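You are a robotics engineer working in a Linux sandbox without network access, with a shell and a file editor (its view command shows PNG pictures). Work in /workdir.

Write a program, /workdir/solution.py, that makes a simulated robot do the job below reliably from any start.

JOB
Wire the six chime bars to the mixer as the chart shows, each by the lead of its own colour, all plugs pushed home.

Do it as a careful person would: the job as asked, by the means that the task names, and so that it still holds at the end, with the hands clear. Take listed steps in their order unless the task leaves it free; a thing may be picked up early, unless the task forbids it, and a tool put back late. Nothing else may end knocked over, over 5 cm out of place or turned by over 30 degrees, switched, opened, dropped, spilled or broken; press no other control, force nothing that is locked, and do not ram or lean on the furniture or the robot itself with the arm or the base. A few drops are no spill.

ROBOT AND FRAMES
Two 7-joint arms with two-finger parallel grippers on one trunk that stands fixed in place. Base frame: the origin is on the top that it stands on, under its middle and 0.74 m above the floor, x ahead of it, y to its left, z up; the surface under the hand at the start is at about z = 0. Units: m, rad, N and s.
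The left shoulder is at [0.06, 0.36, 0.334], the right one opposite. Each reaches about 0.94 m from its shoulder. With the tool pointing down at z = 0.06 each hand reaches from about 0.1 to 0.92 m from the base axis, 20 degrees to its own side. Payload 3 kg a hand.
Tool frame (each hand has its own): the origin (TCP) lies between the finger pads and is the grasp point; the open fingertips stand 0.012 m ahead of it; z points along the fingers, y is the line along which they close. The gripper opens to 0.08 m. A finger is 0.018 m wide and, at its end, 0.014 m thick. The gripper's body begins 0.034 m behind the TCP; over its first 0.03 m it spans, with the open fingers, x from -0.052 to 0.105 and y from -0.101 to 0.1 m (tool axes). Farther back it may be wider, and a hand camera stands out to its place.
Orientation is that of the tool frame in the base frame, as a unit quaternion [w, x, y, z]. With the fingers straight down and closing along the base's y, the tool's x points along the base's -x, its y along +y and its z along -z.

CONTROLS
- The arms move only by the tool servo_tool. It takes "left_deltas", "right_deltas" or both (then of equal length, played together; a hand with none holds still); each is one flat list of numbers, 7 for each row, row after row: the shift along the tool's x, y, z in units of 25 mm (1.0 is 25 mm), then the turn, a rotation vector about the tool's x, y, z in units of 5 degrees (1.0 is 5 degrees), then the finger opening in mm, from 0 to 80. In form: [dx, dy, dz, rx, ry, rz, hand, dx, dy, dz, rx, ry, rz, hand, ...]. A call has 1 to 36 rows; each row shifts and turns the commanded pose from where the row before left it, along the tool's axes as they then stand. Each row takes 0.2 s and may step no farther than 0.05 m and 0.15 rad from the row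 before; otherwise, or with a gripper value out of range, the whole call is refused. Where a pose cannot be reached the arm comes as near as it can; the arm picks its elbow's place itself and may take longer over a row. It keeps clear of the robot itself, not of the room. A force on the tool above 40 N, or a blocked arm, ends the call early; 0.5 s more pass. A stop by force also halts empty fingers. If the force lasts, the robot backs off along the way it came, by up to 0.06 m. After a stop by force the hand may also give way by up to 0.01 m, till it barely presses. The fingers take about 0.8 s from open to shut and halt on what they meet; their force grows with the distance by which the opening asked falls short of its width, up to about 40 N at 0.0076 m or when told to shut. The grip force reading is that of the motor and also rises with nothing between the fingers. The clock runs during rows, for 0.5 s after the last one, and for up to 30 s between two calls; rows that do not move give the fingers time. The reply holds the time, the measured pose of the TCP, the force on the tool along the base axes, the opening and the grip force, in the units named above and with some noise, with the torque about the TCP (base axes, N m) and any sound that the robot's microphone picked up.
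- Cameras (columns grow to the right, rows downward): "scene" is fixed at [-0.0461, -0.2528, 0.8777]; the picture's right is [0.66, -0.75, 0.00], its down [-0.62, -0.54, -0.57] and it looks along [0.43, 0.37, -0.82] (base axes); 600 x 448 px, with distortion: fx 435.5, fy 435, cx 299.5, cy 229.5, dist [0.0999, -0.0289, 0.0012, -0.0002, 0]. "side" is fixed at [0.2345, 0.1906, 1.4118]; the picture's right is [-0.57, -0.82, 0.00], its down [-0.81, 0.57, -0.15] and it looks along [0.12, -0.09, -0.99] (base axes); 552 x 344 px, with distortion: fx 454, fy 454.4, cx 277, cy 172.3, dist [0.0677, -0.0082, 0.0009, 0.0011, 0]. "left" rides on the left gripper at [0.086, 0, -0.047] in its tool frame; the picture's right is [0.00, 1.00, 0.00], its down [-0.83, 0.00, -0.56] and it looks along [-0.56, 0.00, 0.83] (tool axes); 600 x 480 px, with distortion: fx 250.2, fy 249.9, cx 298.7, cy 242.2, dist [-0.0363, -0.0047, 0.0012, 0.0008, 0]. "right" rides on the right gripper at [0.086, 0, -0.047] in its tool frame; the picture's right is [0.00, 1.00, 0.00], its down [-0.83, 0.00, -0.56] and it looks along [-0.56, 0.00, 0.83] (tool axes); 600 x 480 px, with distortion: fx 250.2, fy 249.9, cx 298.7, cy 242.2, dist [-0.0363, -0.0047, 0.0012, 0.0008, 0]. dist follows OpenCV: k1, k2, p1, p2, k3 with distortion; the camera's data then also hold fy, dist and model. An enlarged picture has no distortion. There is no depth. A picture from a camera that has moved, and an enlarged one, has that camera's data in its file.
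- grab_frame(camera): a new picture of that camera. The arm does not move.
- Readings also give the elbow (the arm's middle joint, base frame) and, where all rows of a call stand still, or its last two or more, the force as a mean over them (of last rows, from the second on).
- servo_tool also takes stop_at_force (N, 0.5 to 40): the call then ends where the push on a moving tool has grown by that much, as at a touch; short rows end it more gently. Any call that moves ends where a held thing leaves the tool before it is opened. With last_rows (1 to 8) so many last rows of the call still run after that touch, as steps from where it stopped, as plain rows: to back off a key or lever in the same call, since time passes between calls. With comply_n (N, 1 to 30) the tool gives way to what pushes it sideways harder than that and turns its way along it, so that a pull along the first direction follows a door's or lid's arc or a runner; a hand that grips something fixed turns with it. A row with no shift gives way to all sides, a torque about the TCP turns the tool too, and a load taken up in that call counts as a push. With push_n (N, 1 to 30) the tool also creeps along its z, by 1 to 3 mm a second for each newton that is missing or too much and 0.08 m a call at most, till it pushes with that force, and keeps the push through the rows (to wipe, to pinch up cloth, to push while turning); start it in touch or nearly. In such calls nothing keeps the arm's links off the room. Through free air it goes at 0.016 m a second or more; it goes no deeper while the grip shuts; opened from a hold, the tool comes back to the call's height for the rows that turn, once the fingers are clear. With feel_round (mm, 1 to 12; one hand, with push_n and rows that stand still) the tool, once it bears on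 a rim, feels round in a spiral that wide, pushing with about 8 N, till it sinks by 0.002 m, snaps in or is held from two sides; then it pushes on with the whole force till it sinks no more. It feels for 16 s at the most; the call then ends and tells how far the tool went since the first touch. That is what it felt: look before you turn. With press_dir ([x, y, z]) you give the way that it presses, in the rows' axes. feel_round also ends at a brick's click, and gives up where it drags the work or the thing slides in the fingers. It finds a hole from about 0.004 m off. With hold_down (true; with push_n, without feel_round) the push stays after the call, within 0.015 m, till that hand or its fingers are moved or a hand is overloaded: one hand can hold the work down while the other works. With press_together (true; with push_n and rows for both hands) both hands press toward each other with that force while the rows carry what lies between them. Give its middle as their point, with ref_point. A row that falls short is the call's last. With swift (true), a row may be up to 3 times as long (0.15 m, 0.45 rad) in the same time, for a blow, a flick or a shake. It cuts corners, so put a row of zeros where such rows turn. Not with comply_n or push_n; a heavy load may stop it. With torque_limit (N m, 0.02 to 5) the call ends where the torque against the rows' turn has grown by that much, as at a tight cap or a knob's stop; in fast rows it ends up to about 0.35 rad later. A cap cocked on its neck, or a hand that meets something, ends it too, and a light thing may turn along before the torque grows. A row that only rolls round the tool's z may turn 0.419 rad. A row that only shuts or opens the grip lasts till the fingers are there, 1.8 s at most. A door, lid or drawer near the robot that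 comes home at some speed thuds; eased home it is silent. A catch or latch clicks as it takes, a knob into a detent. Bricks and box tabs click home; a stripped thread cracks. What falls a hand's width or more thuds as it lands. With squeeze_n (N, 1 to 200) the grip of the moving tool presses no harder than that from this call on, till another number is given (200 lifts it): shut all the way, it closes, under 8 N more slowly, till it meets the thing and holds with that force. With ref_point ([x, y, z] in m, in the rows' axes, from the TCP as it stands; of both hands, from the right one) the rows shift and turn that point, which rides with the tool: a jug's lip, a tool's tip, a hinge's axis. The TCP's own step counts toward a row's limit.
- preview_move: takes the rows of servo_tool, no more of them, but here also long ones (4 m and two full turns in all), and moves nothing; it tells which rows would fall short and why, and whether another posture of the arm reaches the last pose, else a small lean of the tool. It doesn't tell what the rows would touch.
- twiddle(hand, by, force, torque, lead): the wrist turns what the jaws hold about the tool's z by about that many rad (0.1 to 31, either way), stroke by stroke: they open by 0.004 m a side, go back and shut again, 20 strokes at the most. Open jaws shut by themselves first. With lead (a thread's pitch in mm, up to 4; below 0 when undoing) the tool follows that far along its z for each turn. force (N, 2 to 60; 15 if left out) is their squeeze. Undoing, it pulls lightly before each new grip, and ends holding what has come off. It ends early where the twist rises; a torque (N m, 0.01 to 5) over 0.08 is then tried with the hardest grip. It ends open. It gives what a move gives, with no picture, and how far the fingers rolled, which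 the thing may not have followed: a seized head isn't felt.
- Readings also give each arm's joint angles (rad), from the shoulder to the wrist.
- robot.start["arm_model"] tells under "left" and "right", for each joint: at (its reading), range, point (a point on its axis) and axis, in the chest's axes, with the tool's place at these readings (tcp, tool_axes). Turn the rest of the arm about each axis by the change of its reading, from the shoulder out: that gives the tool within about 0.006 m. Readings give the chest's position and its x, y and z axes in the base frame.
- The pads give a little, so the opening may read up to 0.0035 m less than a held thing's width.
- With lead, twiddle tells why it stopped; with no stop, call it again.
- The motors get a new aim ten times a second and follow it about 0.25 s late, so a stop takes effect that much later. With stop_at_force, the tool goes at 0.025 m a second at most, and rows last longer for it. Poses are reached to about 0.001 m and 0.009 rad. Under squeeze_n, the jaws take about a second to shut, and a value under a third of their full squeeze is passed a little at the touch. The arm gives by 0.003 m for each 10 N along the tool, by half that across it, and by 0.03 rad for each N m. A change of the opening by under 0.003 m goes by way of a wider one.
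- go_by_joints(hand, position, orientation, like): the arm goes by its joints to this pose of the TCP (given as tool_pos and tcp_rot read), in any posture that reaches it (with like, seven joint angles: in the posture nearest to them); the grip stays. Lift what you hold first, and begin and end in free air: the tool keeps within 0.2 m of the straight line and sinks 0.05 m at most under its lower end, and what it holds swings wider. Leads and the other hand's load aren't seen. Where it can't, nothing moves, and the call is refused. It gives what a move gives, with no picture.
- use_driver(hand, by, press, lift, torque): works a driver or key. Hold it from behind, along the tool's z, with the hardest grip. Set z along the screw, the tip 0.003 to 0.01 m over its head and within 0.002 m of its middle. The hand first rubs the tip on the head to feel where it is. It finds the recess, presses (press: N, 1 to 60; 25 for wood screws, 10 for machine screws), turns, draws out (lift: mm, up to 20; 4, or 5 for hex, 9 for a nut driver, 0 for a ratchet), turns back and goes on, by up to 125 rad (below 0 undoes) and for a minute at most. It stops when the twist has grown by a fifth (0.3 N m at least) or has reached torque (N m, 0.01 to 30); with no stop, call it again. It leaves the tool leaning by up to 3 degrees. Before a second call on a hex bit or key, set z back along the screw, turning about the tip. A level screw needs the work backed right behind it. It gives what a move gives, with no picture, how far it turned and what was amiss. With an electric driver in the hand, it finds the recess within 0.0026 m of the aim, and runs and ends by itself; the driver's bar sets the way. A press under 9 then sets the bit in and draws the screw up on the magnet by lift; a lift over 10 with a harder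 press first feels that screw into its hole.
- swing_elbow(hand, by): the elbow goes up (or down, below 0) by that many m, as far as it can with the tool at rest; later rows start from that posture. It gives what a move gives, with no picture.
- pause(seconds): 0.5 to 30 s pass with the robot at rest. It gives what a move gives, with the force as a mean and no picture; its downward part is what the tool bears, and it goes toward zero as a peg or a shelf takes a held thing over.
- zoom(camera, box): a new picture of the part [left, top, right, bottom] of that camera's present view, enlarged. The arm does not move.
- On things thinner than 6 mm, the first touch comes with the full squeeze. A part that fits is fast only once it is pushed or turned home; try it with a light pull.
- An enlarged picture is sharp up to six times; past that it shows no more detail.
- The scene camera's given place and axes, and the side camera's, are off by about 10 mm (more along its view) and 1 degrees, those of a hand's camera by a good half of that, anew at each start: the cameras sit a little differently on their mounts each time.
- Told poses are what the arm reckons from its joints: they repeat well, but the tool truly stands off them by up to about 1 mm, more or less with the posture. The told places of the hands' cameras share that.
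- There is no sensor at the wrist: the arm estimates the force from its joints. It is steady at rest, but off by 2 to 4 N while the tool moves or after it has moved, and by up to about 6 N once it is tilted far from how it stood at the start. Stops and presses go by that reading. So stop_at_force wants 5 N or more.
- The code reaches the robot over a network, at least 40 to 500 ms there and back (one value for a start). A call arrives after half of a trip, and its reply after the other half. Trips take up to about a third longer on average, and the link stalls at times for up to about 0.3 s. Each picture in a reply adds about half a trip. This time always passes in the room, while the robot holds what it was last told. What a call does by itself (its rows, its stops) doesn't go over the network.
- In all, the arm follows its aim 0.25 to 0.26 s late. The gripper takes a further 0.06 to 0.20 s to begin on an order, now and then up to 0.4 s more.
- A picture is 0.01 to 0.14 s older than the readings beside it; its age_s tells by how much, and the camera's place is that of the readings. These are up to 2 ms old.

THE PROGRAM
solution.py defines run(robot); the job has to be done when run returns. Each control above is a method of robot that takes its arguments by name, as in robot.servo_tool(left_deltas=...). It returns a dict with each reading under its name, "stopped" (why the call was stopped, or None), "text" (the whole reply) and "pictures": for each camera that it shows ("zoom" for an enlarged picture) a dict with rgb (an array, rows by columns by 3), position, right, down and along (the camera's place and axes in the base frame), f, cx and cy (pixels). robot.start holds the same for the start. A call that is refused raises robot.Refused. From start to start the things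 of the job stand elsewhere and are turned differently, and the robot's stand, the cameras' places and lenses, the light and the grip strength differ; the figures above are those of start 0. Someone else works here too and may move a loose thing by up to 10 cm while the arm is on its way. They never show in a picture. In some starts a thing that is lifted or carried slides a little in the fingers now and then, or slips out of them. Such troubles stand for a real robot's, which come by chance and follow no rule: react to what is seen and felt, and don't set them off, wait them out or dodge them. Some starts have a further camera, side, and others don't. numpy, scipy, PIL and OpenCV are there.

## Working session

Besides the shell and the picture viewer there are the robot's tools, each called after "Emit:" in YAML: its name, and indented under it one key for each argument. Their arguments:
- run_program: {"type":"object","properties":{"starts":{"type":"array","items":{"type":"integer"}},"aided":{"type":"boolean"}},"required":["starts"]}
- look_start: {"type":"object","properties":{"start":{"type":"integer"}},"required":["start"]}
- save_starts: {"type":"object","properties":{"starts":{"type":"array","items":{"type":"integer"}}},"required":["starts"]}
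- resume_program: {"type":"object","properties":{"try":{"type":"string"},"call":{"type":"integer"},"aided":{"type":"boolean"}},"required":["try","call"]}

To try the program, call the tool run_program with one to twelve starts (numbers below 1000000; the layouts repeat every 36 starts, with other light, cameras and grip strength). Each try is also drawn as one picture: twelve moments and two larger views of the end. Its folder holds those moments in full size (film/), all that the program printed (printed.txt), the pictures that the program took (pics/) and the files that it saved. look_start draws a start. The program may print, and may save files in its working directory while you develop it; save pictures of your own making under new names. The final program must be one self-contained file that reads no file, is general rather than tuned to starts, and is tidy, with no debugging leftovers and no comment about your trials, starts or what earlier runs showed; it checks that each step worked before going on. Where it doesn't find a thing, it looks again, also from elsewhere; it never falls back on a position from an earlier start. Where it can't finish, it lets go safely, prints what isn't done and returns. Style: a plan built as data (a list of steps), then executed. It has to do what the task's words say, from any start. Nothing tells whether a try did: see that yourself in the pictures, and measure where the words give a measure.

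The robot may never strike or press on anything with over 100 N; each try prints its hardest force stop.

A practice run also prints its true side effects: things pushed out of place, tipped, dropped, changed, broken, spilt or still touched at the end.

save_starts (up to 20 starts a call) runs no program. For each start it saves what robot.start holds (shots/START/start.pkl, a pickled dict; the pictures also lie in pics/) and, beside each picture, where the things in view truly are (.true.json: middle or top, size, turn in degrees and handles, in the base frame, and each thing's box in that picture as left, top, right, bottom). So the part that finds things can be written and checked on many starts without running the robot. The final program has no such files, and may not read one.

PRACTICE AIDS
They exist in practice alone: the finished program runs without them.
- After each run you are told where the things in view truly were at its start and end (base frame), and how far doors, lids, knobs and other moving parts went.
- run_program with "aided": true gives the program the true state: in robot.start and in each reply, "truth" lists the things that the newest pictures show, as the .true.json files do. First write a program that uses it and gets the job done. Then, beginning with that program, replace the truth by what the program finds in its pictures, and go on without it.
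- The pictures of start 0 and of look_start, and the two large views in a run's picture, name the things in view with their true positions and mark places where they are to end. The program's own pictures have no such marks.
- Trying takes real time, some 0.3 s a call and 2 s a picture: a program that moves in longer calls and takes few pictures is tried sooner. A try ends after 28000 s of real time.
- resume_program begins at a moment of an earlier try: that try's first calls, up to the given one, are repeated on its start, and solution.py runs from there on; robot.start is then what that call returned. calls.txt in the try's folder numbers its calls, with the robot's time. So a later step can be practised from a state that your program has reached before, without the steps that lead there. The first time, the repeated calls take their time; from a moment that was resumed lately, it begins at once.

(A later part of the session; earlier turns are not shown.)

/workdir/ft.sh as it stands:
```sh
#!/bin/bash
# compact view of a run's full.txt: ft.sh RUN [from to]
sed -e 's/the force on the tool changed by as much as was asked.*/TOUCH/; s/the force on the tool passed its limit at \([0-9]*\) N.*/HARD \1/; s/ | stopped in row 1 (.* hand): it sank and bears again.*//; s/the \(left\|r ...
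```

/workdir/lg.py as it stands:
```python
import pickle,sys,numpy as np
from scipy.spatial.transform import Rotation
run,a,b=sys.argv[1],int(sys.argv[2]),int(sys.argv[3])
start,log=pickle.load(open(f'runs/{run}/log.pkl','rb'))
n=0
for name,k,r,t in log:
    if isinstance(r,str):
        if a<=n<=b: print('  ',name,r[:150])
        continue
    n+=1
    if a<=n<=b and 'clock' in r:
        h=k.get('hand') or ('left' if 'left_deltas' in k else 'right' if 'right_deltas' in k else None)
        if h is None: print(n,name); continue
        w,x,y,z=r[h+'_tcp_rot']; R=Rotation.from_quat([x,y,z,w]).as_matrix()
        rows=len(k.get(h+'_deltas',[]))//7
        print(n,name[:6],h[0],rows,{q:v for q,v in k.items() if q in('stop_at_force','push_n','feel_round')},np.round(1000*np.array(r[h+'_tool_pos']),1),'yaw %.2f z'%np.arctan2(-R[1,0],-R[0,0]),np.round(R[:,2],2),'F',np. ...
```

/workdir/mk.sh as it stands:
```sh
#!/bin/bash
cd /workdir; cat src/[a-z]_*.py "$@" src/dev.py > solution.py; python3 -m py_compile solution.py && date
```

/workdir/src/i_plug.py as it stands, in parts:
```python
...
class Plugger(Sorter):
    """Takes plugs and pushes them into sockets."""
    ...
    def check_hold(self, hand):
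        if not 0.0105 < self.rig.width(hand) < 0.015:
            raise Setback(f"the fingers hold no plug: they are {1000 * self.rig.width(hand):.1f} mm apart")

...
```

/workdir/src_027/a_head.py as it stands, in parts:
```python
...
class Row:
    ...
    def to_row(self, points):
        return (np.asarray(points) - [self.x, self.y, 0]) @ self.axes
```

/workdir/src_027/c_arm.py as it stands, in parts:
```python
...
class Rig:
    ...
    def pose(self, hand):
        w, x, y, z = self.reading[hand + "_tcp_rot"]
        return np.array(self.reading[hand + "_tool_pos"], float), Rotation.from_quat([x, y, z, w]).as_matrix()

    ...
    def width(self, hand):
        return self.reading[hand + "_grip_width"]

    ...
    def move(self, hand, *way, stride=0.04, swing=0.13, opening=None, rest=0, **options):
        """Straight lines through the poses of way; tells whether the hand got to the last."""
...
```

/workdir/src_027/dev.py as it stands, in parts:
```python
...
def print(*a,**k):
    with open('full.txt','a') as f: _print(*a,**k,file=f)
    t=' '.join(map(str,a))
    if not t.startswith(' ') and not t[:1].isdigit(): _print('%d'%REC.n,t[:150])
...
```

```bash
cd /workdir; cat src/e_leads.py
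```

```text
# ---------------------------------------------------------------- the leads

@dataclass
class Plug:
    """A plug by the middle of its barrel and the direction of its pin."""
    colour: int
    centre: np.ndarray
    axis: np.ndarray
    score: float = 1.0

    @property
    def yaw(self):
        return float(np.arctan2(self.axis[1], self.axis[0]))

    @property
    def rise(self):
        return float(np.arcsin(self.axis[2]))

    @property
    def tail(self):
        """The point of the table over which its cable begins."""
        return np.r_[self.point(-BARREL_LENGTH / 2 - RELIEF_LENGTH - 0.001)[:2], CABLE_RADIUS]

    def point(self, ahead):
        return self.centre + np.multiply.outer(ahead, self.axis)

    def corners(self, back, front, half):
        """The corners of a box round a stretch of the plug's axis."""
        aside = unit(np.cross(UP, self.axis))
        return np.array([self.point(s) + a * aside + b * np.cross(self.axis, aside)
                         for s in (back, front) for a in (-half, half) for b in (-half, half)])

    def into(self, pose):
        """The plug in the tool frame of a pose."""
        return replace(self, centre=(self.centre - pose[0]) @ pose[1], axis=self.axis @ pose[1])

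    def out_of(self, pose):
        """A plug of the tool frame in the base frame."""
        return replace(self, centre=pose[0] + pose[1] @ self.centre, axis=pose[1] @ self.axis)


def silhouette(view, points, grow):
    """Mask of the pixels that a convex body with these corners covers."""
    mask = np.zeros(view.rgb.shape[:2], np.uint8)
    hull = cv2.convexHull(np.clip(view.project(np.reshape(points, (-1, 3))), -9999, 9999).round().astype(np.int32))
    cv2.fillConvexPoly(mask, hull, 1)
    cv2.polylines(mask, [hull], True, 1, 2 * grow + 1)
    return mask > 0


def lead_labels(view, gain, row, seated):
    """Colour labels of a view without the painted bars and the seated plugs."""
    labels = paint_labels(view.rgb, gain)
    for k, v in enumerate(BAR_V):
        box = row.to_base(*np.meshgrid([0, ROW_DEPTH], [v - BAR_HALF, v + BAR_HALF], [0, 0.056]))
        labels[silhouette(view, box, 2) & (labels == k)] = -1
    for plug in seated:
        labels[silhouette(view, plug.corners(-0.02, 0.018, 0.008), 2) & (labels == plug.colour)] = -1
    return labels


def barrel_template(angle):
    """Masks of a barrel seen from above and of the strips beside it, on a millimetre grid."""
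    j, i = np.mgrid[-24:25, -24:25]
    along, across = np.abs(j * np.cos(angle) + i * np.sin(angle)), np.abs(i * np.cos(angle) - j * np.sin(angle))
    body = np.clip(18 - along, 0, 1) * np.clip(7 - across, 0, 1)
    beside = np.clip(18 - along, 0, 1) * np.clip(across - 8.5, 0, 1) * np.clip(13.5 - across, 0, 1)
    return (body / body.sum()).astype(np.float32), (beside / beside.sum()).astype(np.float32)


class Table:
    """The leads as some views show them, on a millimetre grid of the row's frame (rows u, columns v)."""
    STEP = 0.001
    ANGLES = np.radians(np.arange(0, 180, 5))
    TEMPLATES = [barrel_template(angle) for angle in ANGLES]

    def __init__(self, row, views, gain, seated, us, vs, level=None):
        self.row, self.views, self.gain, self.seated = row, views, gain, list(seated)
        self.corner = np.array([us[0], vs[0]])
        u, v = np.meshgrid(np.arange(*us, self.STEP), np.arange(*vs, self.STEP), indexing="ij")
        on_row = (u > 0.004) & (np.abs(v) < ROW_HALF + 0.04)
        self.height = np.where(on_row, ROW_TOP + BARREL_RADIUS, 0.006) if level is None else np.full(u.shape, level)
        points = row.to_base(u, v, self.height)
        self.labels = np.full(u.shape, -1, np.int8)
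        self.bright = np.zeros(u.shape, np.float32)
        self.seen = np.zeros(u.shape, bool)
        for view in views:
            fresh = view.shows(points) & ~self.seen
            self.labels[fresh] = view.sample(points, lead_labels(view, gain, row, self.seated), cv2.INTER_NEAREST)[fresh]
            self.bright[fresh] = (view.sample(points) * gain).max(2)[fresh]
            self.seen |= fresh
        self.plugs = [plug for colour in range(6) if colour not in self.wired() for plug in self.find_plugs(colour)]

    def cells(self, points):
        cells = ((self.row.to_row(points)[..., :2] - self.corner) / self.STEP).round().astype(int)
        return cells[..., 0].clip(0, self.seen.shape[0] - 1), cells[..., 1].clip(0, self.seen.shape[1] - 1)

    def place(self, j, i):
        u, v = self.corner + self.STEP * np.array([j, i])
        return self.row.to_base(u, v, self.height[int(round(j)), int(round(i))] + 0.001)

    def find_plugs(self, colour):
        """The barrels of a colour, the best fitting first."""
        own = np.pad(self.labels == colour, 50).astype(np.float32)
        hidden = np.pad((self.labels >= 0) & (self.labels != colour), 50).astype(np.float32)
        thick = cv2.blur(own, (11, 11)) > 0.72
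        plugs = []
        for j, i in cv2.connectedComponentsWithStats(thick.astype(np.uint8))[3][1:, ::-1].round().astype(int):
            part = np.s_[j - 40:j + 41, i - 40:i + 41]
            scores = np.array([cv2.matchTemplate(own[part] + 0.6 * hidden[part], body, cv2.TM_CCORR)
                               - 0.7 * cv2.matchTemplate(own[part], beside, cv2.TM_CCORR) for body, beside in self.TEMPLATES])
            weights = np.clip(scores - scores.max() + 0.03, 0, None)
            k, dj, di = np.nonzero(weights)
            weights = weights[k, dj, di]
            angle = np.angle(np.sum(weights * np.exp(2j * self.ANGLES[k]))) / 2
            at = np.array([j - 66 + np.average(dj, weights=weights), i - 66 + np.average(di, weights=weights)])
            if scores.max() > 0.6 and np.all((at >= 0) & (at < np.array(self.seen.shape) - 1)):
                plug = Plug(colour, self.place(*at), heading(self.row.yaw + angle), float(scores.max()))
                plugs.append(max((plug, replace(plug, axis=-plug.axis)), key=self.tail_score))
        plugs.sort(key=lambda plug: plug.centre[2] * 4 - plug.score - 0.2 * self.tail_score(plug))
        return [p for n, p in enumerate(plugs) if all(np.linalg.norm(p.centre - q.centre) > 0.016 for q in plugs[:n])][:2]

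    def strip(self, plug, ahead, aside):
        """The cells of a rectangle that is laid out along a plug."""
        along = heading(plug.yaw)
        return self.cells(plane_points(plug.centre, along, np.cross(UP, along), ahead, aside, self.STEP))

    def clutter(self, plug, ahead, aside):
        """How many square millimetres of such a rectangle other leads cover."""
        labels = self.labels[self.strip(plug, ahead, aside)]
        return np.sum((labels >= 0) & (labels != plug.colour))

    def wired(self):
        """The colours of the leads that have both ends plugged in."""
        ends = [plug.colour for plug in self.seated]
        return {colour for colour in ends if ends.count(colour) == 2}

    def loops(self, plug, ahead):
        """The colours of the wired leads that cross a stretch of a plug's axis."""
        labels = self.labels[self.strip(plug, ahead, (-0.007, 0.007))]
        return {colour for colour in self.wired() if np.sum(labels == colour) > 20}

    def others(self, plug):
        return [other for other in self.plugs + self.seated if other is not plug]

    def shows(self, plug):
        """Whether a plug's paint is seen where the rear of its barrel would be."""
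        points = plane_points(plug.centre, plug.axis, np.cross(UP, plug.axis), (-0.014, -0.005), (-0.004, 0.004), self.STEP)
        labels = [view.sample(points, lead_labels(view, self.gain, self.row, []), cv2.INTER_NEAREST) for view in self.views]
        return any(np.mean(patch == plug.colour) > 0.7 for patch in labels)

    def painted(self, colour):
        """The points of the table that a lead covers."""
        return self.row.to_base(*(self.corner + self.STEP * np.argwhere(self.labels == colour)).T, CABLE_RADIUS)

    def trace(self, plug):
        """Points a centimetre apart along a plug's cable, as far as it can be followed."""
        painted = self.painted(plug.colour)
        points, way = [plug.tail], -heading(plug.yaw)
        while len(points) < 36:
            offsets = painted - points[-1]
            distance = np.linalg.norm(offsets, axis=1)
            for steps in (1, 2, 3, 4):
                near = (np.abs(distance - 0.01 * steps) < 0.003) & (offsets @ way > (0.7 + 0.04 * steps) * distance)
                if near.sum() > 5:
                    break
            else:
                break
            step = unit(np.median(offsets[near], axis=0))
            points += [points[-1] + 0.01 * (k + 1) * step for k in range(steps)]
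            way = unit(way + 2 * step)
        return np.array(points)

    def tail_score(self, plug):
        """How much the rear end of a barrel looks like one: a black sleeve, then its cable."""
        sleeve = self.strip(plug, (-0.026, -0.019), (-0.003, 0.003))
        dark = np.clip((0.4 - self.bright[sleeve]) / 0.2, 0, 1) * self.seen[sleeve] * (self.labels[sleeve] < 0)
        cable = self.labels[self.strip(plug, (-0.046, -0.030), (-0.005, 0.005))] == plug.colour
        return dark.mean() + cable.any(0).mean()


def paint_edges(plug, view, held):
    """Where a view shows the plug's paint end: points, their tangents, and the ways that lead off the paint.

    On a held plug the stretch in the fingers' shade is left out."""
    sight = view.at - plug.centre
    behind = -sight @ plug.axis
    toward = unit(sight + behind * plug.axis)
    half, radius = BARREL_LENGTH / 2 - 0.0005, BARREL_RADIUS - 0.0001
    edge = np.arccos(min(0.99, radius / (sight @ toward)))
    stations = np.array([-0.0155, -0.014, 0.0135, 0.0155]) if held else np.linspace(-half, half, 14)[1:-1]
    marks = [(s, radius, side * edge, 0, 1) for side in (-1, 1) for s in stations]
    for end in (-half, half):
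        facing = -behind / end > 1
        arc = np.linspace(edge, 2 * np.pi - edge, 17) if facing else np.linspace(-edge, edge, 13)
        marks += [(end, radius, angle, np.sign(end), 1) for angle in arc[1:-1] if not facing or abs(np.sin(angle)) > 0.7]
    if behind > 0.04:
        marks += [(-BARREL_LENGTH / 2, RELIEF_RADIUS, angle, 1e-3, -1) for angle in np.linspace(-1.7, 1.7, 11)]
        marks += [(-BARREL_LENGTH / 2 - RELIEF_LENGTH, CABLE_RADIUS, angle, 1, 1) for angle in np.linspace(-1.0, 1.0, 7)]
    s, r, angle, lengthwise, outward = np.array(marks).T[..., None]
    radial = np.cos(angle) * toward + np.sin(angle) * np.cross(plug.axis, toward)
    tangents = np.where(lengthwise != 0, np.cross(plug.axis, radial), plug.axis)
    return plug.point(s[:, 0]) + r * radial, tangents, outward * radial + lengthwise * plug.axis


def paint_image(rgb, gain, colour):
    """Four channels: the picture with its shades lifted, and how much of a lead colour each pixel holds."""
    image = rgb.astype(np.float32) * gain
    hsv = cv2.cvtColor(cv2.GaussianBlur(image, (0, 0), 1.0), cv2.COLOR_RGB2HSV)
    off = np.abs((hsv[..., 0] - HUES[colour] + 180) % 360 - 180)
    near = np.clip((17 if colour < 3 else 45) - off, 0, 6) / 6
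    vivid = np.clip((hsv[..., 1] - SATURATIONS[colour]) / 0.25 + 0.6, 0, 1)
    return np.dstack([np.sqrt(image), near * vivid * np.clip(hsv[..., 1] * hsv[..., 2] / 0.04 - 1, 0, 1)]).astype(np.float32)


def match_edges(plug, view, image, reach, held):
    """The plug's edge points that the picture shows within reach, their pixels and normals, and how many were sought."""
    points, tangents, outward = paint_edges(plug, view, held)
    pixels = view.project(points)
    normals = (view.project(points + 1e-4 * tangents) - pixels) @ [[0, 1], [-1, 0]]
    away = np.sign(np.sum(normals * (view.project(points + 1e-4 * outward) - pixels), 1))
    normals *= (away / (np.linalg.norm(normals, axis=1) + 1e-12))[:, None]
    scale = view.focal[0] / np.linalg.norm(plug.centre - view.at)
    offsets = np.arange(-reach - 0.0015, reach + 0.0015, 0.00005)
    probes = np.clip(pixels[:, None] + normals[:, None] * offsets[:, None] * scale, -9, 9999).astype(np.float32)
    profile = cv2.remap(image, probes[..., 0], probes[..., 1], cv2.INTER_LINEAR, borderMode=cv2.BORDER_REPLICATE)

    def step(values, n):
        return ndimage.correlate1d(values, np.r_[np.ones(n), 0, -np.ones(n)] / n, axis=1, mode="nearest")[:, 30:-30]

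    offsets = offsets[30:-30]
    strength = np.clip(step(profile[..., 3], 26) / 0.4, 0, 1) * np.linalg.norm(step(profile[..., :3], 9), axis=2)
    best = (strength * (1 - 0.3 * (offsets / reach) ** 2)).argmax(1)
    found = (strength[np.arange(len(best)), best] > 0.06) & view.shows(points)
    edges = pixels + normals * (offsets[best] * scale)[:, None]
    return points[found], edges[found], normals[found] / scale, len(points)


def fit_plug(prior, views, gain, spread, slides=(0.0,), held=False):
    """The plug that best fits the paint's edges in the views; its score is the share of those edges that was found.

    spread gives the likely errors of the prior: ahead, aside, up, in yaw and in rise.
    The search begins at each of the slides along the plug."""
    images = [paint_image(view.rgb, gain, prior.colour) for view in views]
    aside = unit(np.cross(UP, prior.axis))
    frame, spread = np.array([prior.axis, aside, np.cross(prior.axis, aside)]), np.array(spread)

    def posed(x):
        return prior.centre + x[:3] @ frame, turn(x[3] * frame[2] - x[4] * frame[1])

    def fit_from(x):
        for reach in (0.005, 0.003, 0.002, 0.0012):
            centre, spin = posed(x)
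            plug = replace(prior, centre=centre, axis=spin @ prior.axis)
            edges = [match_edges(plug, view, image, reach, held) for view, image in zip(views, images)]

            def errors(x):
                new_centre, new_spin = posed(x)
                return np.concatenate([np.sum((view.project((points - centre) @ spin @ new_spin.T + new_centre) - pixels) * normals, 1)
                                       for view, (points, pixels, normals, _) in zip(views, edges)])

            for _ in range(5):
                error = errors(x)
                slope = np.array([(errors(x + 0.01 * nudge) - error) / 0.01 for nudge in np.diag(spread)])
                weighted = slope / ((reach / 4) ** 2 + error ** 2)
                x = x - spread * np.linalg.solve(weighted @ slope.T + np.eye(5), weighted @ error + x / spread)
        centre, spin = posed(x)
        return Plug(prior.colour, centre, spin @ prior.axis, float(np.sum(np.abs(errors(x)) < 0.0005) / sum(e[3] for e in edges)))

    return max((fit_from(np.array([slide, 0, 0, 0, 0.0])) for slide in slides), key=lambda plug: plug.score)
```

```bash
cd /workdir; cat > exp/drop.py <<'EOF'

# ---- test harness: lets a carried plug fall now and then, to exercise the recovery
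_carry = Plugger.carry
def carry(self, hand, *way):
    if not hasattr(self, 'rng'):
        self.rng = np.random.default_rng(int(1e4 * abs(self.row.x + self.row.y + self.row.yaw)))
        self.drops = 0
    if self.rng.random() < 0.07 and self.drops < 4 and self.rig.width(hand) > 0.01:
        k = self.rng.integers(1, len(way) + 1)
        _carry(self, hand, *way[:k])
        self.drops += 1
        print('TEST DROP %d at' % REC.n, np.round(1000 * self.row.to_row(self.rig.pose(hand)[0])).astype(int))
        self.rig.move(hand, opening=20, rest=1)
        self.rig.move(hand, opening=0, rest=2)
        self.check_hold(hand)
        way = way[k - 1:]
    _carry(self, hand, *way)
Plugger.carry = carry
EOF
./mk.sh exp/drop.py
```

```text
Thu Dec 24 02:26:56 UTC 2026
```

Emit:
run_program:
  starts: [183,198,199,204,207,208,209,211]

```text
start 183: the program ran to its end; ended at 995 s after 576 calls; force stops 0; side effects: none; picture: runs/028_start183/film.png
truly, at the start (base frame, m): red pickup lead middle [0.315, -0.179, 0.003]; red jack plug middle [0.316, 0.059, 0.007], turned 177.0 degrees; red jack plug middle [0.314, -0.417, 0.007], turned 175.0 degrees; orange pickup lead middle [0.178, -0.144, 0.003]; orange jack plug middle [0.167, 0.094, 0.007], turned 168.0 degrees; orange jack plug middle [0.189, -0.382, 0.007], turned 7.0 degrees; yellow pickup lead middle [0.399, -0.182, 0.003]; yellow jack plug middle [0.389, 0.056, 0.007], turned 180.0 degrees; yellow jack plug middle [0.409, -0.42, 0.007], turned 176.0 degrees; green pickup lead middle [0.287, -0.28, 0.003]; green jack plug middle [0.295, -0.518, 0.007], turned 13.0 degrees; green jack plug middle [0.28, -0.042, 0.007], turned 7.0 degrees; blue pickup lead middle [0.354,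 -0.162, 0.003]; blue jack plug middle [0.354, -0.4, 0.007], turned 14.0 degrees; blue jack plug middle [0.354, 0.076, 0.007], turned 173.0 degrees; purple pickup lead middle [0.247, -0.08, 0.003]
truly, at the end (base frame, m): red pickup lead middle [0.34, 0.04, 0.021]; red jack plug middle [0.453, 0.17, 0.036], turned 78.0 degrees; red jack plug middle [0.453, -0.097, 0.036], turned -90.0 degrees; orange pickup lead middle [0.34, -0.036, 0.023]; orange jack plug middle [0.453, 0.1, 0.036], turned 89.0 degrees; orange jack plug middle [0.453, -0.168, 0.036], turned -90.0 degrees; yellow pickup lead middle [0.327, -0.027, 0.016]; yellow jack plug middle [0.453, 0.03, 0.036], turned -85.0 degrees; yellow jack plug middle [0.453, -0.063, 0.036], turned -91.0 degrees; green pickup lead middle [0.326, -0.296, 0.017]; green jack plug middle [0.453, -0.33, 0.036], turned -92.0 degrees; green jack plug middle [0.453, -0.237, 0.036], turned 55.0 degrees; blue pickup lead middle [0.348, -0.25, 0.015]; blue jack plug middle [0.453, -0.4, 0.036], turned -90.0 degrees; blue jack plug middle [0.453, -0.133, 0.036], turned 90.0 degrees; purple pickup lead middle [0.34, -0.339, 0.022]
295 TEST DROP 295 at [-189  191   92]
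299 plug into the red bar: the fingers hold no plug: they are 0.0 mm apart
576 All six leads are wired.
576 real time 1309, in calls 1252

start 198: the program ran to its end; ended at 1255 s after 731 calls; force stops 0; side effects: none; picture: runs/028_start198/film.png
truly, at the start (base frame, m): red pickup lead middle [0.316, 0.112, 0.003]; red jack plug middle [0.316, 0.35, 0.007], turned 177.0 degrees; red jack plug middle [0.317, -0.126, 0.007], turned 175.0 degrees; orange pickup lead middle [0.2, 0.046, 0.003]; orange jack plug middle [0.206, 0.284, 0.007], turned 164.0 degrees; orange jack plug middle [0.194, -0.192, 0.007], turned 3.0 degrees; yellow pickup lead middle [0.415, 0.001, 0.003]; yellow jack plug middle [0.429, 0.239, 0.007], turned -15.0 degrees; yellow jack plug middle [0.407, -0.237, 0.007], turned 178.0 degrees; green pickup lead middle [0.282, 0.088, 0.003]; green jack plug middle [0.282, -0.15, 0.007], turned 11.0 degrees; green jack plug middle [0.282, 0.326, 0.007], turned 5.0 degrees; blue pickup lead middle [0.433, 0.157, 0.003]; blue jack plug middle [0.449, -0.079, 0.007], turned 1.0 degrees; blue jack plug middle [0.416, 0.393, 0.007], turned 120.0 degrees; purple pickup lead middle [0.248, 0.051, 0.003]
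truly, at the end (base frame, m): red pickup lead middle [0.341, 0.285, 0.02]; red jack plug middle [0.453, 0.42, 0.036], turned -89.0 degrees; red jack plug middle [0.453, 0.153, 0.036], turned -88.0 degrees; orange pickup lead middle [0.34, 0.214, 0.027]; orange jack plug middle [0.453, 0.35, 0.036], turned 91.0 degrees; orange jack plug middle [0.453, 0.082, 0.036], turned 84.0 degrees; yellow pickup lead middle [0.344, 0.228, 0.023]; yellow jack plug middle [0.453, 0.28, 0.036], turned -90.0 degrees; yellow jack plug middle [0.453, 0.187, 0.036], turned -92.0 degrees; green pickup lead middle [0.325, -0.045, 0.017]; green jack plug middle [0.453, -0.08, 0.036], turned -90.0 degrees; green jack plug middle [0.453, 0.013, 0.036], turned -90.0 degrees; blue pickup lead middle [0.367, 0.015, 0.016]; blue jack plug middle [0.453, -0.15, 0.036], turned -90.0 degrees; blue jack plug middle [0.453, 0.118, 0.036], turned -86.0 degrees; purple pickup lead middle [0.34, -0.089, 0.023]
211 TEST DROP 211 at [-181 -304   92]
215 plug into input 1: the fingers hold no plug: they are 0.0 mm apart
342 TEST DROP 342 at [-95 254  92]
346 plug into the red bar: the fingers hold no plug: they are 0.0 mm apart
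398 TEST DROP 398 at [-95  32  92]
402 plug into input 2: the fingers hold no plug: they are 0.0 mm apart
418 plug into input 2: the fingers didn't get down beside the red plug
504 TEST DROP 504 at [ -78 -180   71]
508 plug into the green bar: the fingers hold no plug: they are 0.0 mm apart
730 All six leads are wired.
730 real time 1480, in calls 1411

start 199: the program ran to its end; ended at 1208 s after 651 calls; force stops 2, the hardest at 60 N; side effects: none; picture: runs/028_start199/film.png
truly, at the start (base frame, m): red pickup lead middle [0.318, -0.088, 0.003]; red jack plug middle [0.318, 0.15, 0.007], turned 178.0 degrees; red jack plug middle [0.318, -0.326, 0.007], turned 175.0 degrees; orange pickup lead middle [0.202, 0.014, 0.003]; orange jack plug middle [0.193, 0.252, 0.007], turned 168.0 degrees; orange jack plug middle [0.211, -0.224, 0.007], turned 7.0 degrees; yellow pickup lead middle [0.42, -0.021, 0.003]; yellow jack plug middle [0.391, 0.215, 0.007], turned -174.0 degrees; yellow jack plug middle [0.452, -0.257, 0.007], turned -177.0 degrees; green pickup lead middle [0.282, -0.142, 0.003]; green jack plug middle [0.283, -0.38, 0.007], turned 12.0 degrees; green jack plug middle [0.28, 0.096, 0.007], turned 6.0 degrees; blue pickup lead middle [0.433, -0.154, 0.004]; blue jack plug middle [0.424, -0.392, 0.007], turned -2.0 degrees; blue jack plug middle [0.446, 0.083, 0.007], turned 176.0 degrees; purple pickup lead middle [0.241, -0.076, 0.003]
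truly, at the end (base frame, m): red pickup lead middle [0.342, 0.09, 0.017]; red jack plug middle [0.453, 0.22, 0.036], turned -86.0 degrees; red jack plug middle [0.453, -0.047, 0.036], turned -82.0 degrees; orange pickup lead middle [0.341, 0.013, 0.018]; orange jack plug middle [0.453, 0.15, 0.036], turned -85.0 degrees; orange jack plug middle [0.453, -0.118, 0.036], turned -91.0 degrees; yellow pickup lead middle [0.386, -0.014, 0.021]; yellow jack plug middle [0.453, 0.08, 0.036], turned -85.0 degrees; yellow jack plug middle [0.453, -0.013, 0.036], turned -91.0 degrees; green pickup lead middle [0.324, -0.242, 0.017]; green jack plug middle [0.453, -0.28, 0.036], turned -92.0 degrees; green jack plug middle [0.453, -0.188, 0.036], turned -89.0 degrees; blue pickup lead middle [0.343, -0.21, 0.016]; blue jack plug middle [0.453, -0.35, 0.036], turned -91.0 degrees; blue jack plug middle [0.453, -0.082, 0.036], turned -86.0 degrees; purple pickup lead middle [0.34, -0.291, 0.023]
102 rake the leads clear of the row: the right hand didn't get down to the table
294 TEST DROP 294 at [-148  237   92]
298 plug into the red bar: the fingers hold no plug: they are 0.0 mm apart
351 TEST DROP 351 at [-78  52  73]
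355 plug into input 2: the fingers hold no plug: they are 0.0 mm apart
429 TEST DROP 429 at [-180  133   92]
433 plug into input 6: the fingers hold no plug: they are 0.0 mm apart
526 TEST DROP 526 at [-77 -52  71]
530 plug into input 5: the fingers hold no plug: they are 0.0 mm apart
649 All six leads are wired.
649 real time 1349, in calls 1288

start 204: the program ran to its end; ended at 1831 s after 950 calls; force stops 0; side effects: none; picture: runs/028_start204/film.png
truly, at the start (base frame, m): red pickup lead middle [0.319, -0.198, 0.003]; red jack plug middle [0.317, 0.04, 0.007], turned 178.0 degrees; red jack plug middle [0.321, -0.436, 0.007], turned 175.0 degrees; orange pickup lead middle [0.165, -0.147, 0.003]; orange jack plug middle [0.138, 0.09, 0.007], turned 172.0 degrees; orange jack plug middle [0.192, -0.383, 0.007], turned 11.0 degrees; yellow pickup lead middle [0.39, -0.174, 0.003]; yellow jack plug middle [0.387, 0.064, 0.007], turned 178.0 degrees; yellow jack plug middle [0.393, -0.412, 0.007], turned 174.0 degrees; green pickup lead middle [0.249, -0.16, 0.003]; green jack plug middle [0.283, -0.395, 0.007], turned 16.0 degrees; green jack plug middle [0.206, 0.075, 0.007], turned 172.0 degrees; blue pickup lead middle [0.426, -0.284, 0.003]; blue jack plug middle [0.429, -0.522, 0.007], turned 14.0 degrees; blue jack plug middle [0.424, -0.046, 0.007], turned 172.0 degrees; purple pickup lead middle [0.241, -0.317, 0.004]
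truly, at the end (base frame, m): red pickup lead middle [0.343, -0.017, 0.016]; red jack plug middle [0.453, 0.12, 0.036], turned -90.0 degrees; red jack plug middle [0.453, -0.147, 0.036], turned -92.0 degrees; orange pickup lead middle [0.34, -0.086, 0.023]; orange jack plug middle [0.453, 0.05, 0.036], turned -89.0 degrees; orange jack plug middle [0.453, -0.217, 0.036], turned -90.0 degrees; yellow pickup lead middle [0.327, -0.075, 0.018]; yellow jack plug middle [0.453, -0.02, 0.036], turned 86.0 degrees; yellow jack plug middle [0.453, -0.113, 0.036], turned -90.0 degrees; green pickup lead middle [0.326, -0.33, 0.015]; green jack plug middle [0.453, -0.38, 0.036], turned 91.0 degrees; green jack plug middle [0.453, -0.287, 0.036], turned 89.0 degrees; blue pickup lead middle [0.345, -0.322, 0.015]; blue jack plug middle [0.453, -0.45, 0.036], turned -91.0 degrees; blue jack plug middle [0.453, -0.182, 0.036], turned -90.0 degrees; purple pickup lead middle [0.384, -0.398, 0.03]
117 TEST DROP 117 at [ -77 -181   71]
121 plug into the blue bar: the fingers hold no plug: they are 0.0 mm apart
248 TEST DROP 248 at [-134 -204   92]
252 plug into input 1: the fingers hold no plug: they are 0.0 mm apart
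266 plug into input 1: the right hand didn't get over the yellow plug
540 TEST DROP 540 at [-77 -53  92]
544 plug into input 5: the fingers hold no plug: they are 0.0 mm apart
634 plug into input 6: the fingers didn't get down beside the green plug
652 plug into input 6: the fingers didn't get down beside the green plug
690 TEST DROP 690 at [-77 -87  70]
694 plug into input 6: the fingers hold no plug: they are 0.0 mm apart
762 drag the purple cable: the fingers didn't get the purple cable
947 All six leads are wired.
947 real time 2098, in calls 2006

start 207: the program ran to its end; ended at 1100 s after 618 calls; force stops 0; side effects: none; picture: runs/028_start207/film.png
truly, at the start (base frame, m): red pickup lead middle [0.356, 0.039, 0.004]; red jack plug middle [0.408, 0.271, 0.007], turned -12.0 degrees; red jack plug middle [0.304, -0.193, 0.007], turned 170.0 degrees; orange pickup lead middle [0.189, 0.008, 0.003]; orange jack plug middle [0.22, 0.244, 0.007], turned 158.0 degrees; orange jack plug middle [0.159, -0.228, 0.007], turned -3.0 degrees; yellow pickup lead middle [0.427, -0.141, 0.003]; yellow jack plug middle [0.439, 0.097, 0.007], turned 174.0 degrees; yellow jack plug middle [0.415, -0.379, 0.007], turned 171.0 degrees; green pickup lead middle [0.292, -0.181, 0.003]; green jack plug middle [0.31, -0.419, 0.007], turned -176.0 degrees; green jack plug middle [0.272, 0.056, 0.007], turned 5.0 degrees; blue pickup lead middle [0.363, -0.168, 0.004]; blue jack plug middle [0.376, -0.405, 0.007], turned 2.0 degrees; blue jack plug middle [0.299, 0.057, 0.007], turned -141.0 degrees; purple pickup lead middle [0.346, -0.074, 0.003]
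truly, at the end (base frame, m): red pickup lead middle [0.353, 0.067, 0.014]; red jack plug middle [0.453, 0.22, 0.036], turned 90.0 degrees; red jack plug middle [0.453, -0.048, 0.036], turned 93.0 degrees; orange pickup lead middle [0.341, 0.014, 0.017]; orange jack plug middle [0.453, 0.15, 0.036], turned 89.0 degrees; orange jack plug middle [0.453, -0.118, 0.036], turned -90.0 degrees; yellow pickup lead middle [0.363, 0.009, 0.028]; yellow jack plug middle [0.453, 0.08, 0.036], turned -90.0 degrees; yellow jack plug middle [0.453, -0.013, 0.036], turned 88.0 degrees; green pickup lead middle [0.323, -0.235, 0.018]; green jack plug middle [0.453, -0.28, 0.036], turned -89.0 degrees; green jack plug middle [0.453, -0.188, 0.036], turned -89.0 degrees; blue pickup lead middle [0.377, -0.18, 0.02]; blue jack plug middle [0.453, -0.35, 0.036], turned -91.0 degrees; blue jack plug middle [0.453, -0.083, 0.036], turned -90.0 degrees; purple pickup lead middle [0.341, -0.289, 0.017]
175 TEST DROP 175 at [-78 110  92]
179 plug into the yellow bar: the fingers hold no plug: they are 0.0 mm apart
426 TEST DROP 426 at [-157   12   92]
430 plug into input 5: the fingers hold no plug: they are 0.0 mm apart
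448 TEST DROP 448 at [-146    4   92]
452 plug into input 5: the fingers hold no plug: they are 0.0 mm apart
618 All six leads are wired.
618 real time 1343, in calls 1282

start 208: the program ran to its end; ended at 1098 s after 531 calls; force stops 0; side effects: none; picture: runs/028_start208/film.png
truly, at the start (base frame, m): red pickup lead middle [0.351, 0.082, 0.003]; red jack plug middle [0.388, 0.317, 0.007], turned 168.0 degrees; red jack plug middle [0.314, -0.153, 0.007], turned 166.0 degrees; orange pickup lead middle [0.175, -0.01, 0.003]; orange jack plug middle [0.176, 0.228, 0.007], turned 165.0 degrees; orange jack plug middle [0.173, -0.248, 0.007], turned 4.0 degrees; yellow pickup lead middle [0.41, -0.06, 0.003]; yellow jack plug middle [0.388, 0.175, 0.007], turned 0.0 degrees; yellow jack plug middle [0.429, -0.296, 0.007], turned -175.0 degrees; green pickup lead middle [0.286, -0.127, 0.004]; green jack plug middle [0.285, -0.365, 0.007], turned 179.0 degrees; green jack plug middle [0.273, 0.11, 0.007], turned 3.0 degrees; blue pickup lead middle [0.4, -0.005, 0.004]; blue jack plug middle [0.356, -0.238, 0.007], turned 174.0 degrees; blue jack plug middle [0.435, 0.23, 0.007], turned 2.0 degrees; purple pickup lead middle [0.295, 0.054, 0.003]
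truly, at the end (base frame, m): red pickup lead middle [0.341, 0.138, 0.016]; red jack plug middle [0.453, 0.27, 0.036], turned -77.0 degrees; red jack plug middle [0.453, 0.002, 0.036], turned -89.0 degrees; orange pickup lead middle [0.341, 0.064, 0.018]; orange jack plug middle [0.453, 0.2, 0.036], turned -90.0 degrees; orange jack plug middle [0.453, -0.068, 0.036], turned -89.0 degrees; yellow pickup lead middle [0.404, 0.034, 0.017]; yellow jack plug middle [0.453, 0.13, 0.036], turned -93.0 degrees; yellow jack plug middle [0.453, 0.037, 0.036], turned 88.0 degrees; green pickup lead middle [0.327, -0.176, 0.016]; green jack plug middle [0.453, -0.23, 0.036], turned -92.0 degrees; green jack plug middle [0.453, -0.137, 0.036], turned -91.0 degrees; blue pickup lead middle [0.389, -0.131, 0.021]; blue jack plug middle [0.453, -0.3, 0.036], turned 89.0 degrees; blue jack plug middle [0.453, -0.033, 0.036], turned -91.0 degrees; purple pickup lead middle [0.34, -0.24, 0.022]
280 TEST DROP 280 at [-168  -51   92]
284 plug into input 2: the fingers hold no plug: they are 0.0 mm apart
445 TEST DROP 445 at [-77 247  72]
449 plug into the orange bar: the fingers hold no plug: they are 0.0 mm apart
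531 All six leads are wired.
531 real time 1274, in calls 1225

start 209: the program ran to its end; ended at 954 s after 534 calls; force stops 0; side effects: none; picture: runs/028_start209/film.png
truly, at the start (base frame, m): red pickup lead middle [0.412, -0.121, 0.003]; red jack plug middle [0.409, 0.117, 0.007], turned 2.0 degrees; red jack plug middle [0.416, -0.36, 0.007], turned -178.0 degrees; orange pickup lead middle [0.172, -0.013, 0.003]; orange jack plug middle [0.142, 0.223, 0.007], turned 173.0 degrees; orange jack plug middle [0.202, -0.249, 0.007], turned 12.0 degrees; yellow pickup lead middle [0.389, 0.044, 0.003]; yellow jack plug middle [0.39, 0.282, 0.007], turned 178.0 degrees; yellow jack plug middle [0.396, -0.194, 0.007], turned 159.0 degrees; green pickup lead middle [0.295, 0.02, 0.003]; green jack plug middle [0.288, -0.218, 0.007], turned 10.0 degrees; green jack plug middle [0.302, 0.258, 0.007], turned 4.0 degrees; blue pickup lead middle [0.321, -0.072, 0.003]; blue jack plug middle [0.292, -0.308, 0.007], turned 6.0 degrees; blue jack plug middle [0.352, 0.164, 0.007], turned 165.0 degrees; purple pickup lead middle [0.261, 0.042, 0.003]
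truly, at the end (base frame, m): red pickup lead middle [0.341, 0.186, 0.016]; red jack plug middle [0.453, 0.32, 0.036], turned 87.0 degrees; red jack plug middle [0.453, 0.053, 0.036], turned -89.0 degrees; orange pickup lead middle [0.34, 0.112, 0.024]; orange jack plug middle [0.453, 0.25, 0.036], turned -90.0 degrees; orange jack plug middle [0.453, -0.018, 0.036], turned -42.0 degrees; yellow pickup lead middle [0.324, 0.126, 0.018]; yellow jack plug middle [0.453, 0.18, 0.036], turned 89.0 degrees; yellow jack plug middle [0.453, 0.087, 0.036], turned 92.0 degrees; green pickup lead middle [0.337, -0.163, 0.019]; green jack plug middle [0.453, -0.18, 0.036], turned -90.0 degrees; green jack plug middle [0.453, -0.087, 0.036], turned -88.0 degrees; blue pickup lead middle [0.342, -0.111, 0.016]; blue jack plug middle [0.453, -0.25, 0.036], turned -92.0 degrees; blue jack plug middle [0.453, 0.018, 0.036], turned -90.0 degrees; purple pickup lead middle [0.339, -0.187, 0.018]
533 All six leads are wired.
533 real time 1205, in calls 1157

start 211: the program ran to its end; ended at 3328 s after 1934 calls; force stops 0; side effects: none; picture: runs/028_start211/film.png
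truly, at the start (base frame, m): red pickup lead middle [0.348, 0.063, 0.005]; red jack plug middle [0.402, 0.259, 0.007], turned -175.0 degrees; red jack plug middle [0.169, 0.042, 0.011], turned -106.0 degrees; orange pickup lead middle [0.177, -0.012, 0.003]; orange jack plug middle [0.146, 0.224, 0.007], turned 171.0 degrees; orange jack plug middle [0.208, -0.248, 0.007], turned 14.0 degrees; yellow pickup lead middle [0.375, -0.128, 0.006]; yellow jack plug middle [0.427, 0.092, 0.007], turned -42.0 degrees; yellow jack plug middle [0.387, -0.366, 0.007], turned -173.0 degrees; green pickup lead middle [0.281, -0.053, 0.003]; green jack plug middle [0.282, -0.291, 0.007], turned 12.0 degrees; green jack plug middle [0.28, 0.185, 0.007], turned 6.0 degrees; blue pickup lead middle [0.374, -0.083, 0.004]; blue jack plug middle [0.446, -0.308, 0.007], turned -162.0 degrees; blue jack plug middle [0.352, 0.15, 0.007], turned 2.0 degrees; purple pickup lead middle [0.237, -0.09, 0.003]
truly, at the end (base frame, m): red pickup lead middle [0.349, 0.097, 0.014]; red jack plug middle [0.453, 0.22, 0.036], turned -89.0 degrees; red jack plug middle [0.453, -0.048, 0.036], turned 90.0 degrees; orange pickup lead middle [0.342, 0.007, 0.02]; orange jack plug middle [0.453, 0.15, 0.036], turned -88.0 degrees; orange jack plug middle [0.453, -0.117, 0.036], turned -94.0 degrees; yellow pickup lead middle [0.346, -0.009, 0.015]; yellow jack plug middle [0.453, 0.08, 0.036], turned -89.0 degrees; yellow jack plug middle [0.453, -0.013, 0.036], turned -91.0 degrees; green pickup lead middle [0.36, -0.164, 0.021]; green jack plug middle [0.453, -0.28, 0.036], turned -91.0 degrees; green jack plug middle [0.452, -0.187, 0.036], turned -90.0 degrees; blue pickup lead middle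 [0.366, -0.185, 0.015]; blue jack plug middle [0.453, -0.35, 0.036], turned 90.0 degrees; blue jack plug middle [0.452, -0.082, 0.036], turned 90.0 degrees; purple pickup lead middle [0.342, -0.293, 0.018]
179 TEST DROP 179 at [-77 182  73]
183 plug into the yellow bar: the fingers hold no plug: they are 0.0 mm apart
459 TEST DROP 459 at [-77  54  43]
472 plug into input 2: the red plug didn't stay in input 2
488 plug into input 2: the fingers didn't get down beside the red plug
505 TEST DROP 505 at [-75  62  92]
509 plug into input 2: the fingers hold no plug: they are 0.0 mm apart
553 TEST DROP 553 at [-101  331   92]
557 plug into the red bar: the fingers hold no plug: they are 0.0 mm apart
580 plug into the red bar: the left hand didn't get down to the table
743 plug into the purple bar: the right hand didn't get over the purple plug
1934 All six leads are wired.
1934 real time 4366, in calls 4217
```

```bash
cd /workdir; grep -n 'limit at' runs/028_start199/full.txt | cut -c1-150; ./ft.sh 028_start199 85 110; ./py lg.py 028_start199 92 104
```

```text
8:  # 101 172.9 servo_tool stopped in row 4 (right hand): the force on the tool passed its limit at 60 N (the readings are from after the stop); the c
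9:  # 102 174.0 servo_tool stopped in row 2 (right hand): the force on the tool passed its limit at 40 N (the readings are from after the stop); the c
88 t=140 rake left at [ -14 -257    9] pitch -0.35 cost 1.7 [-104    0]
98 t=163 rake right at [  4 136  12] pitch -0.68 cost 2.7 [-104    0]
  # 101 172.9 row 4 : HARD 60
  # 102 174.0 row 2 : HARD 40
rake the leads clear of the row: the right hand didn't get down to the table
109 t=183 rake right at [-9 59  6] pitch -0.60 cost 4.3 [-55   0]
92 servo_ l 9 {'stop_at_force': 8} [ 442.1 -356.9   20.9] yaw -3.14 z [ 0.34  0.   -0.94] F [-3. -1.  1.] T [ 0.1 -0.2 -0.2] w 0.0 
93 servo_ l 18 {'stop_at_force': 15} [ 340.4 -358.4   25.6] yaw -3.14 z [ 0.35 -0.   -0.94] F [ 3. -1.  7.] T [ 0.1 -0.2 -0.2] w 0.0 
94 servo_ l 4 {} [ 337.8 -356.2  139.8] yaw -3.14 z [ 0.34  0.   -0.94] F [-2. -1.  0.] T [ 0.1 -0.1 -0.2] w 0.0 
95 go_by_ l 0 {} [237.2 -99.9 358.9] yaw -3.14 z [ 0.31 -0.   -0.95] F [-1.  0.  1.] T [-0.1 -0.1 -0.3] w 0.0 
96 pause
99 go_by_ l 0 {} [290.5 360.3 964.2] yaw 0.01 z [ 0.86 -0.   -0.51] F [-2.  1.  0.] T [ 0.1 -0.1 -0.4] w 0.0 
100 go_by_ r 0 {} [455.8  36.1 139.7] yaw -3.14 z [ 0.63 -0.   -0.78] F [ 2. -1.  1.] T [-0.   0.4  0.1] w 0.0801 
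101 servo_ r 4 {} [455.5  32.   77.3] yaw 3.14 z [ 0.63 -0.02 -0.78] F [0. 1. 4.] T [-0.2  0.3 -0. ] w 0.0269 stopped in row 4 (right hand): the force
102 servo_ r 3 {} [455.5  28.4  77.2] yaw 3.14 z [ 0.63 -0.02 -0.78] F [ 0. -1.  2.] T [-0.   0.4 -0. ] w 0.0185 stopped in row 2 (right hand): the force
103 servo_ r 2 {} [455.5  28.4  77.1] yaw 3.14 z [ 0.63 -0.02 -0.78] F [ 1. -2.  2.] T [-0.   0.4  0. ] w 0.0207 
104 servo_ r 5 {} [455.5  28.4 109.7] yaw 3.14 z [ 0.63 -0.02 -0.78] F [ 0. -1.  1.] T [-0.1  0.2 -0.1] w 0.0207 
```

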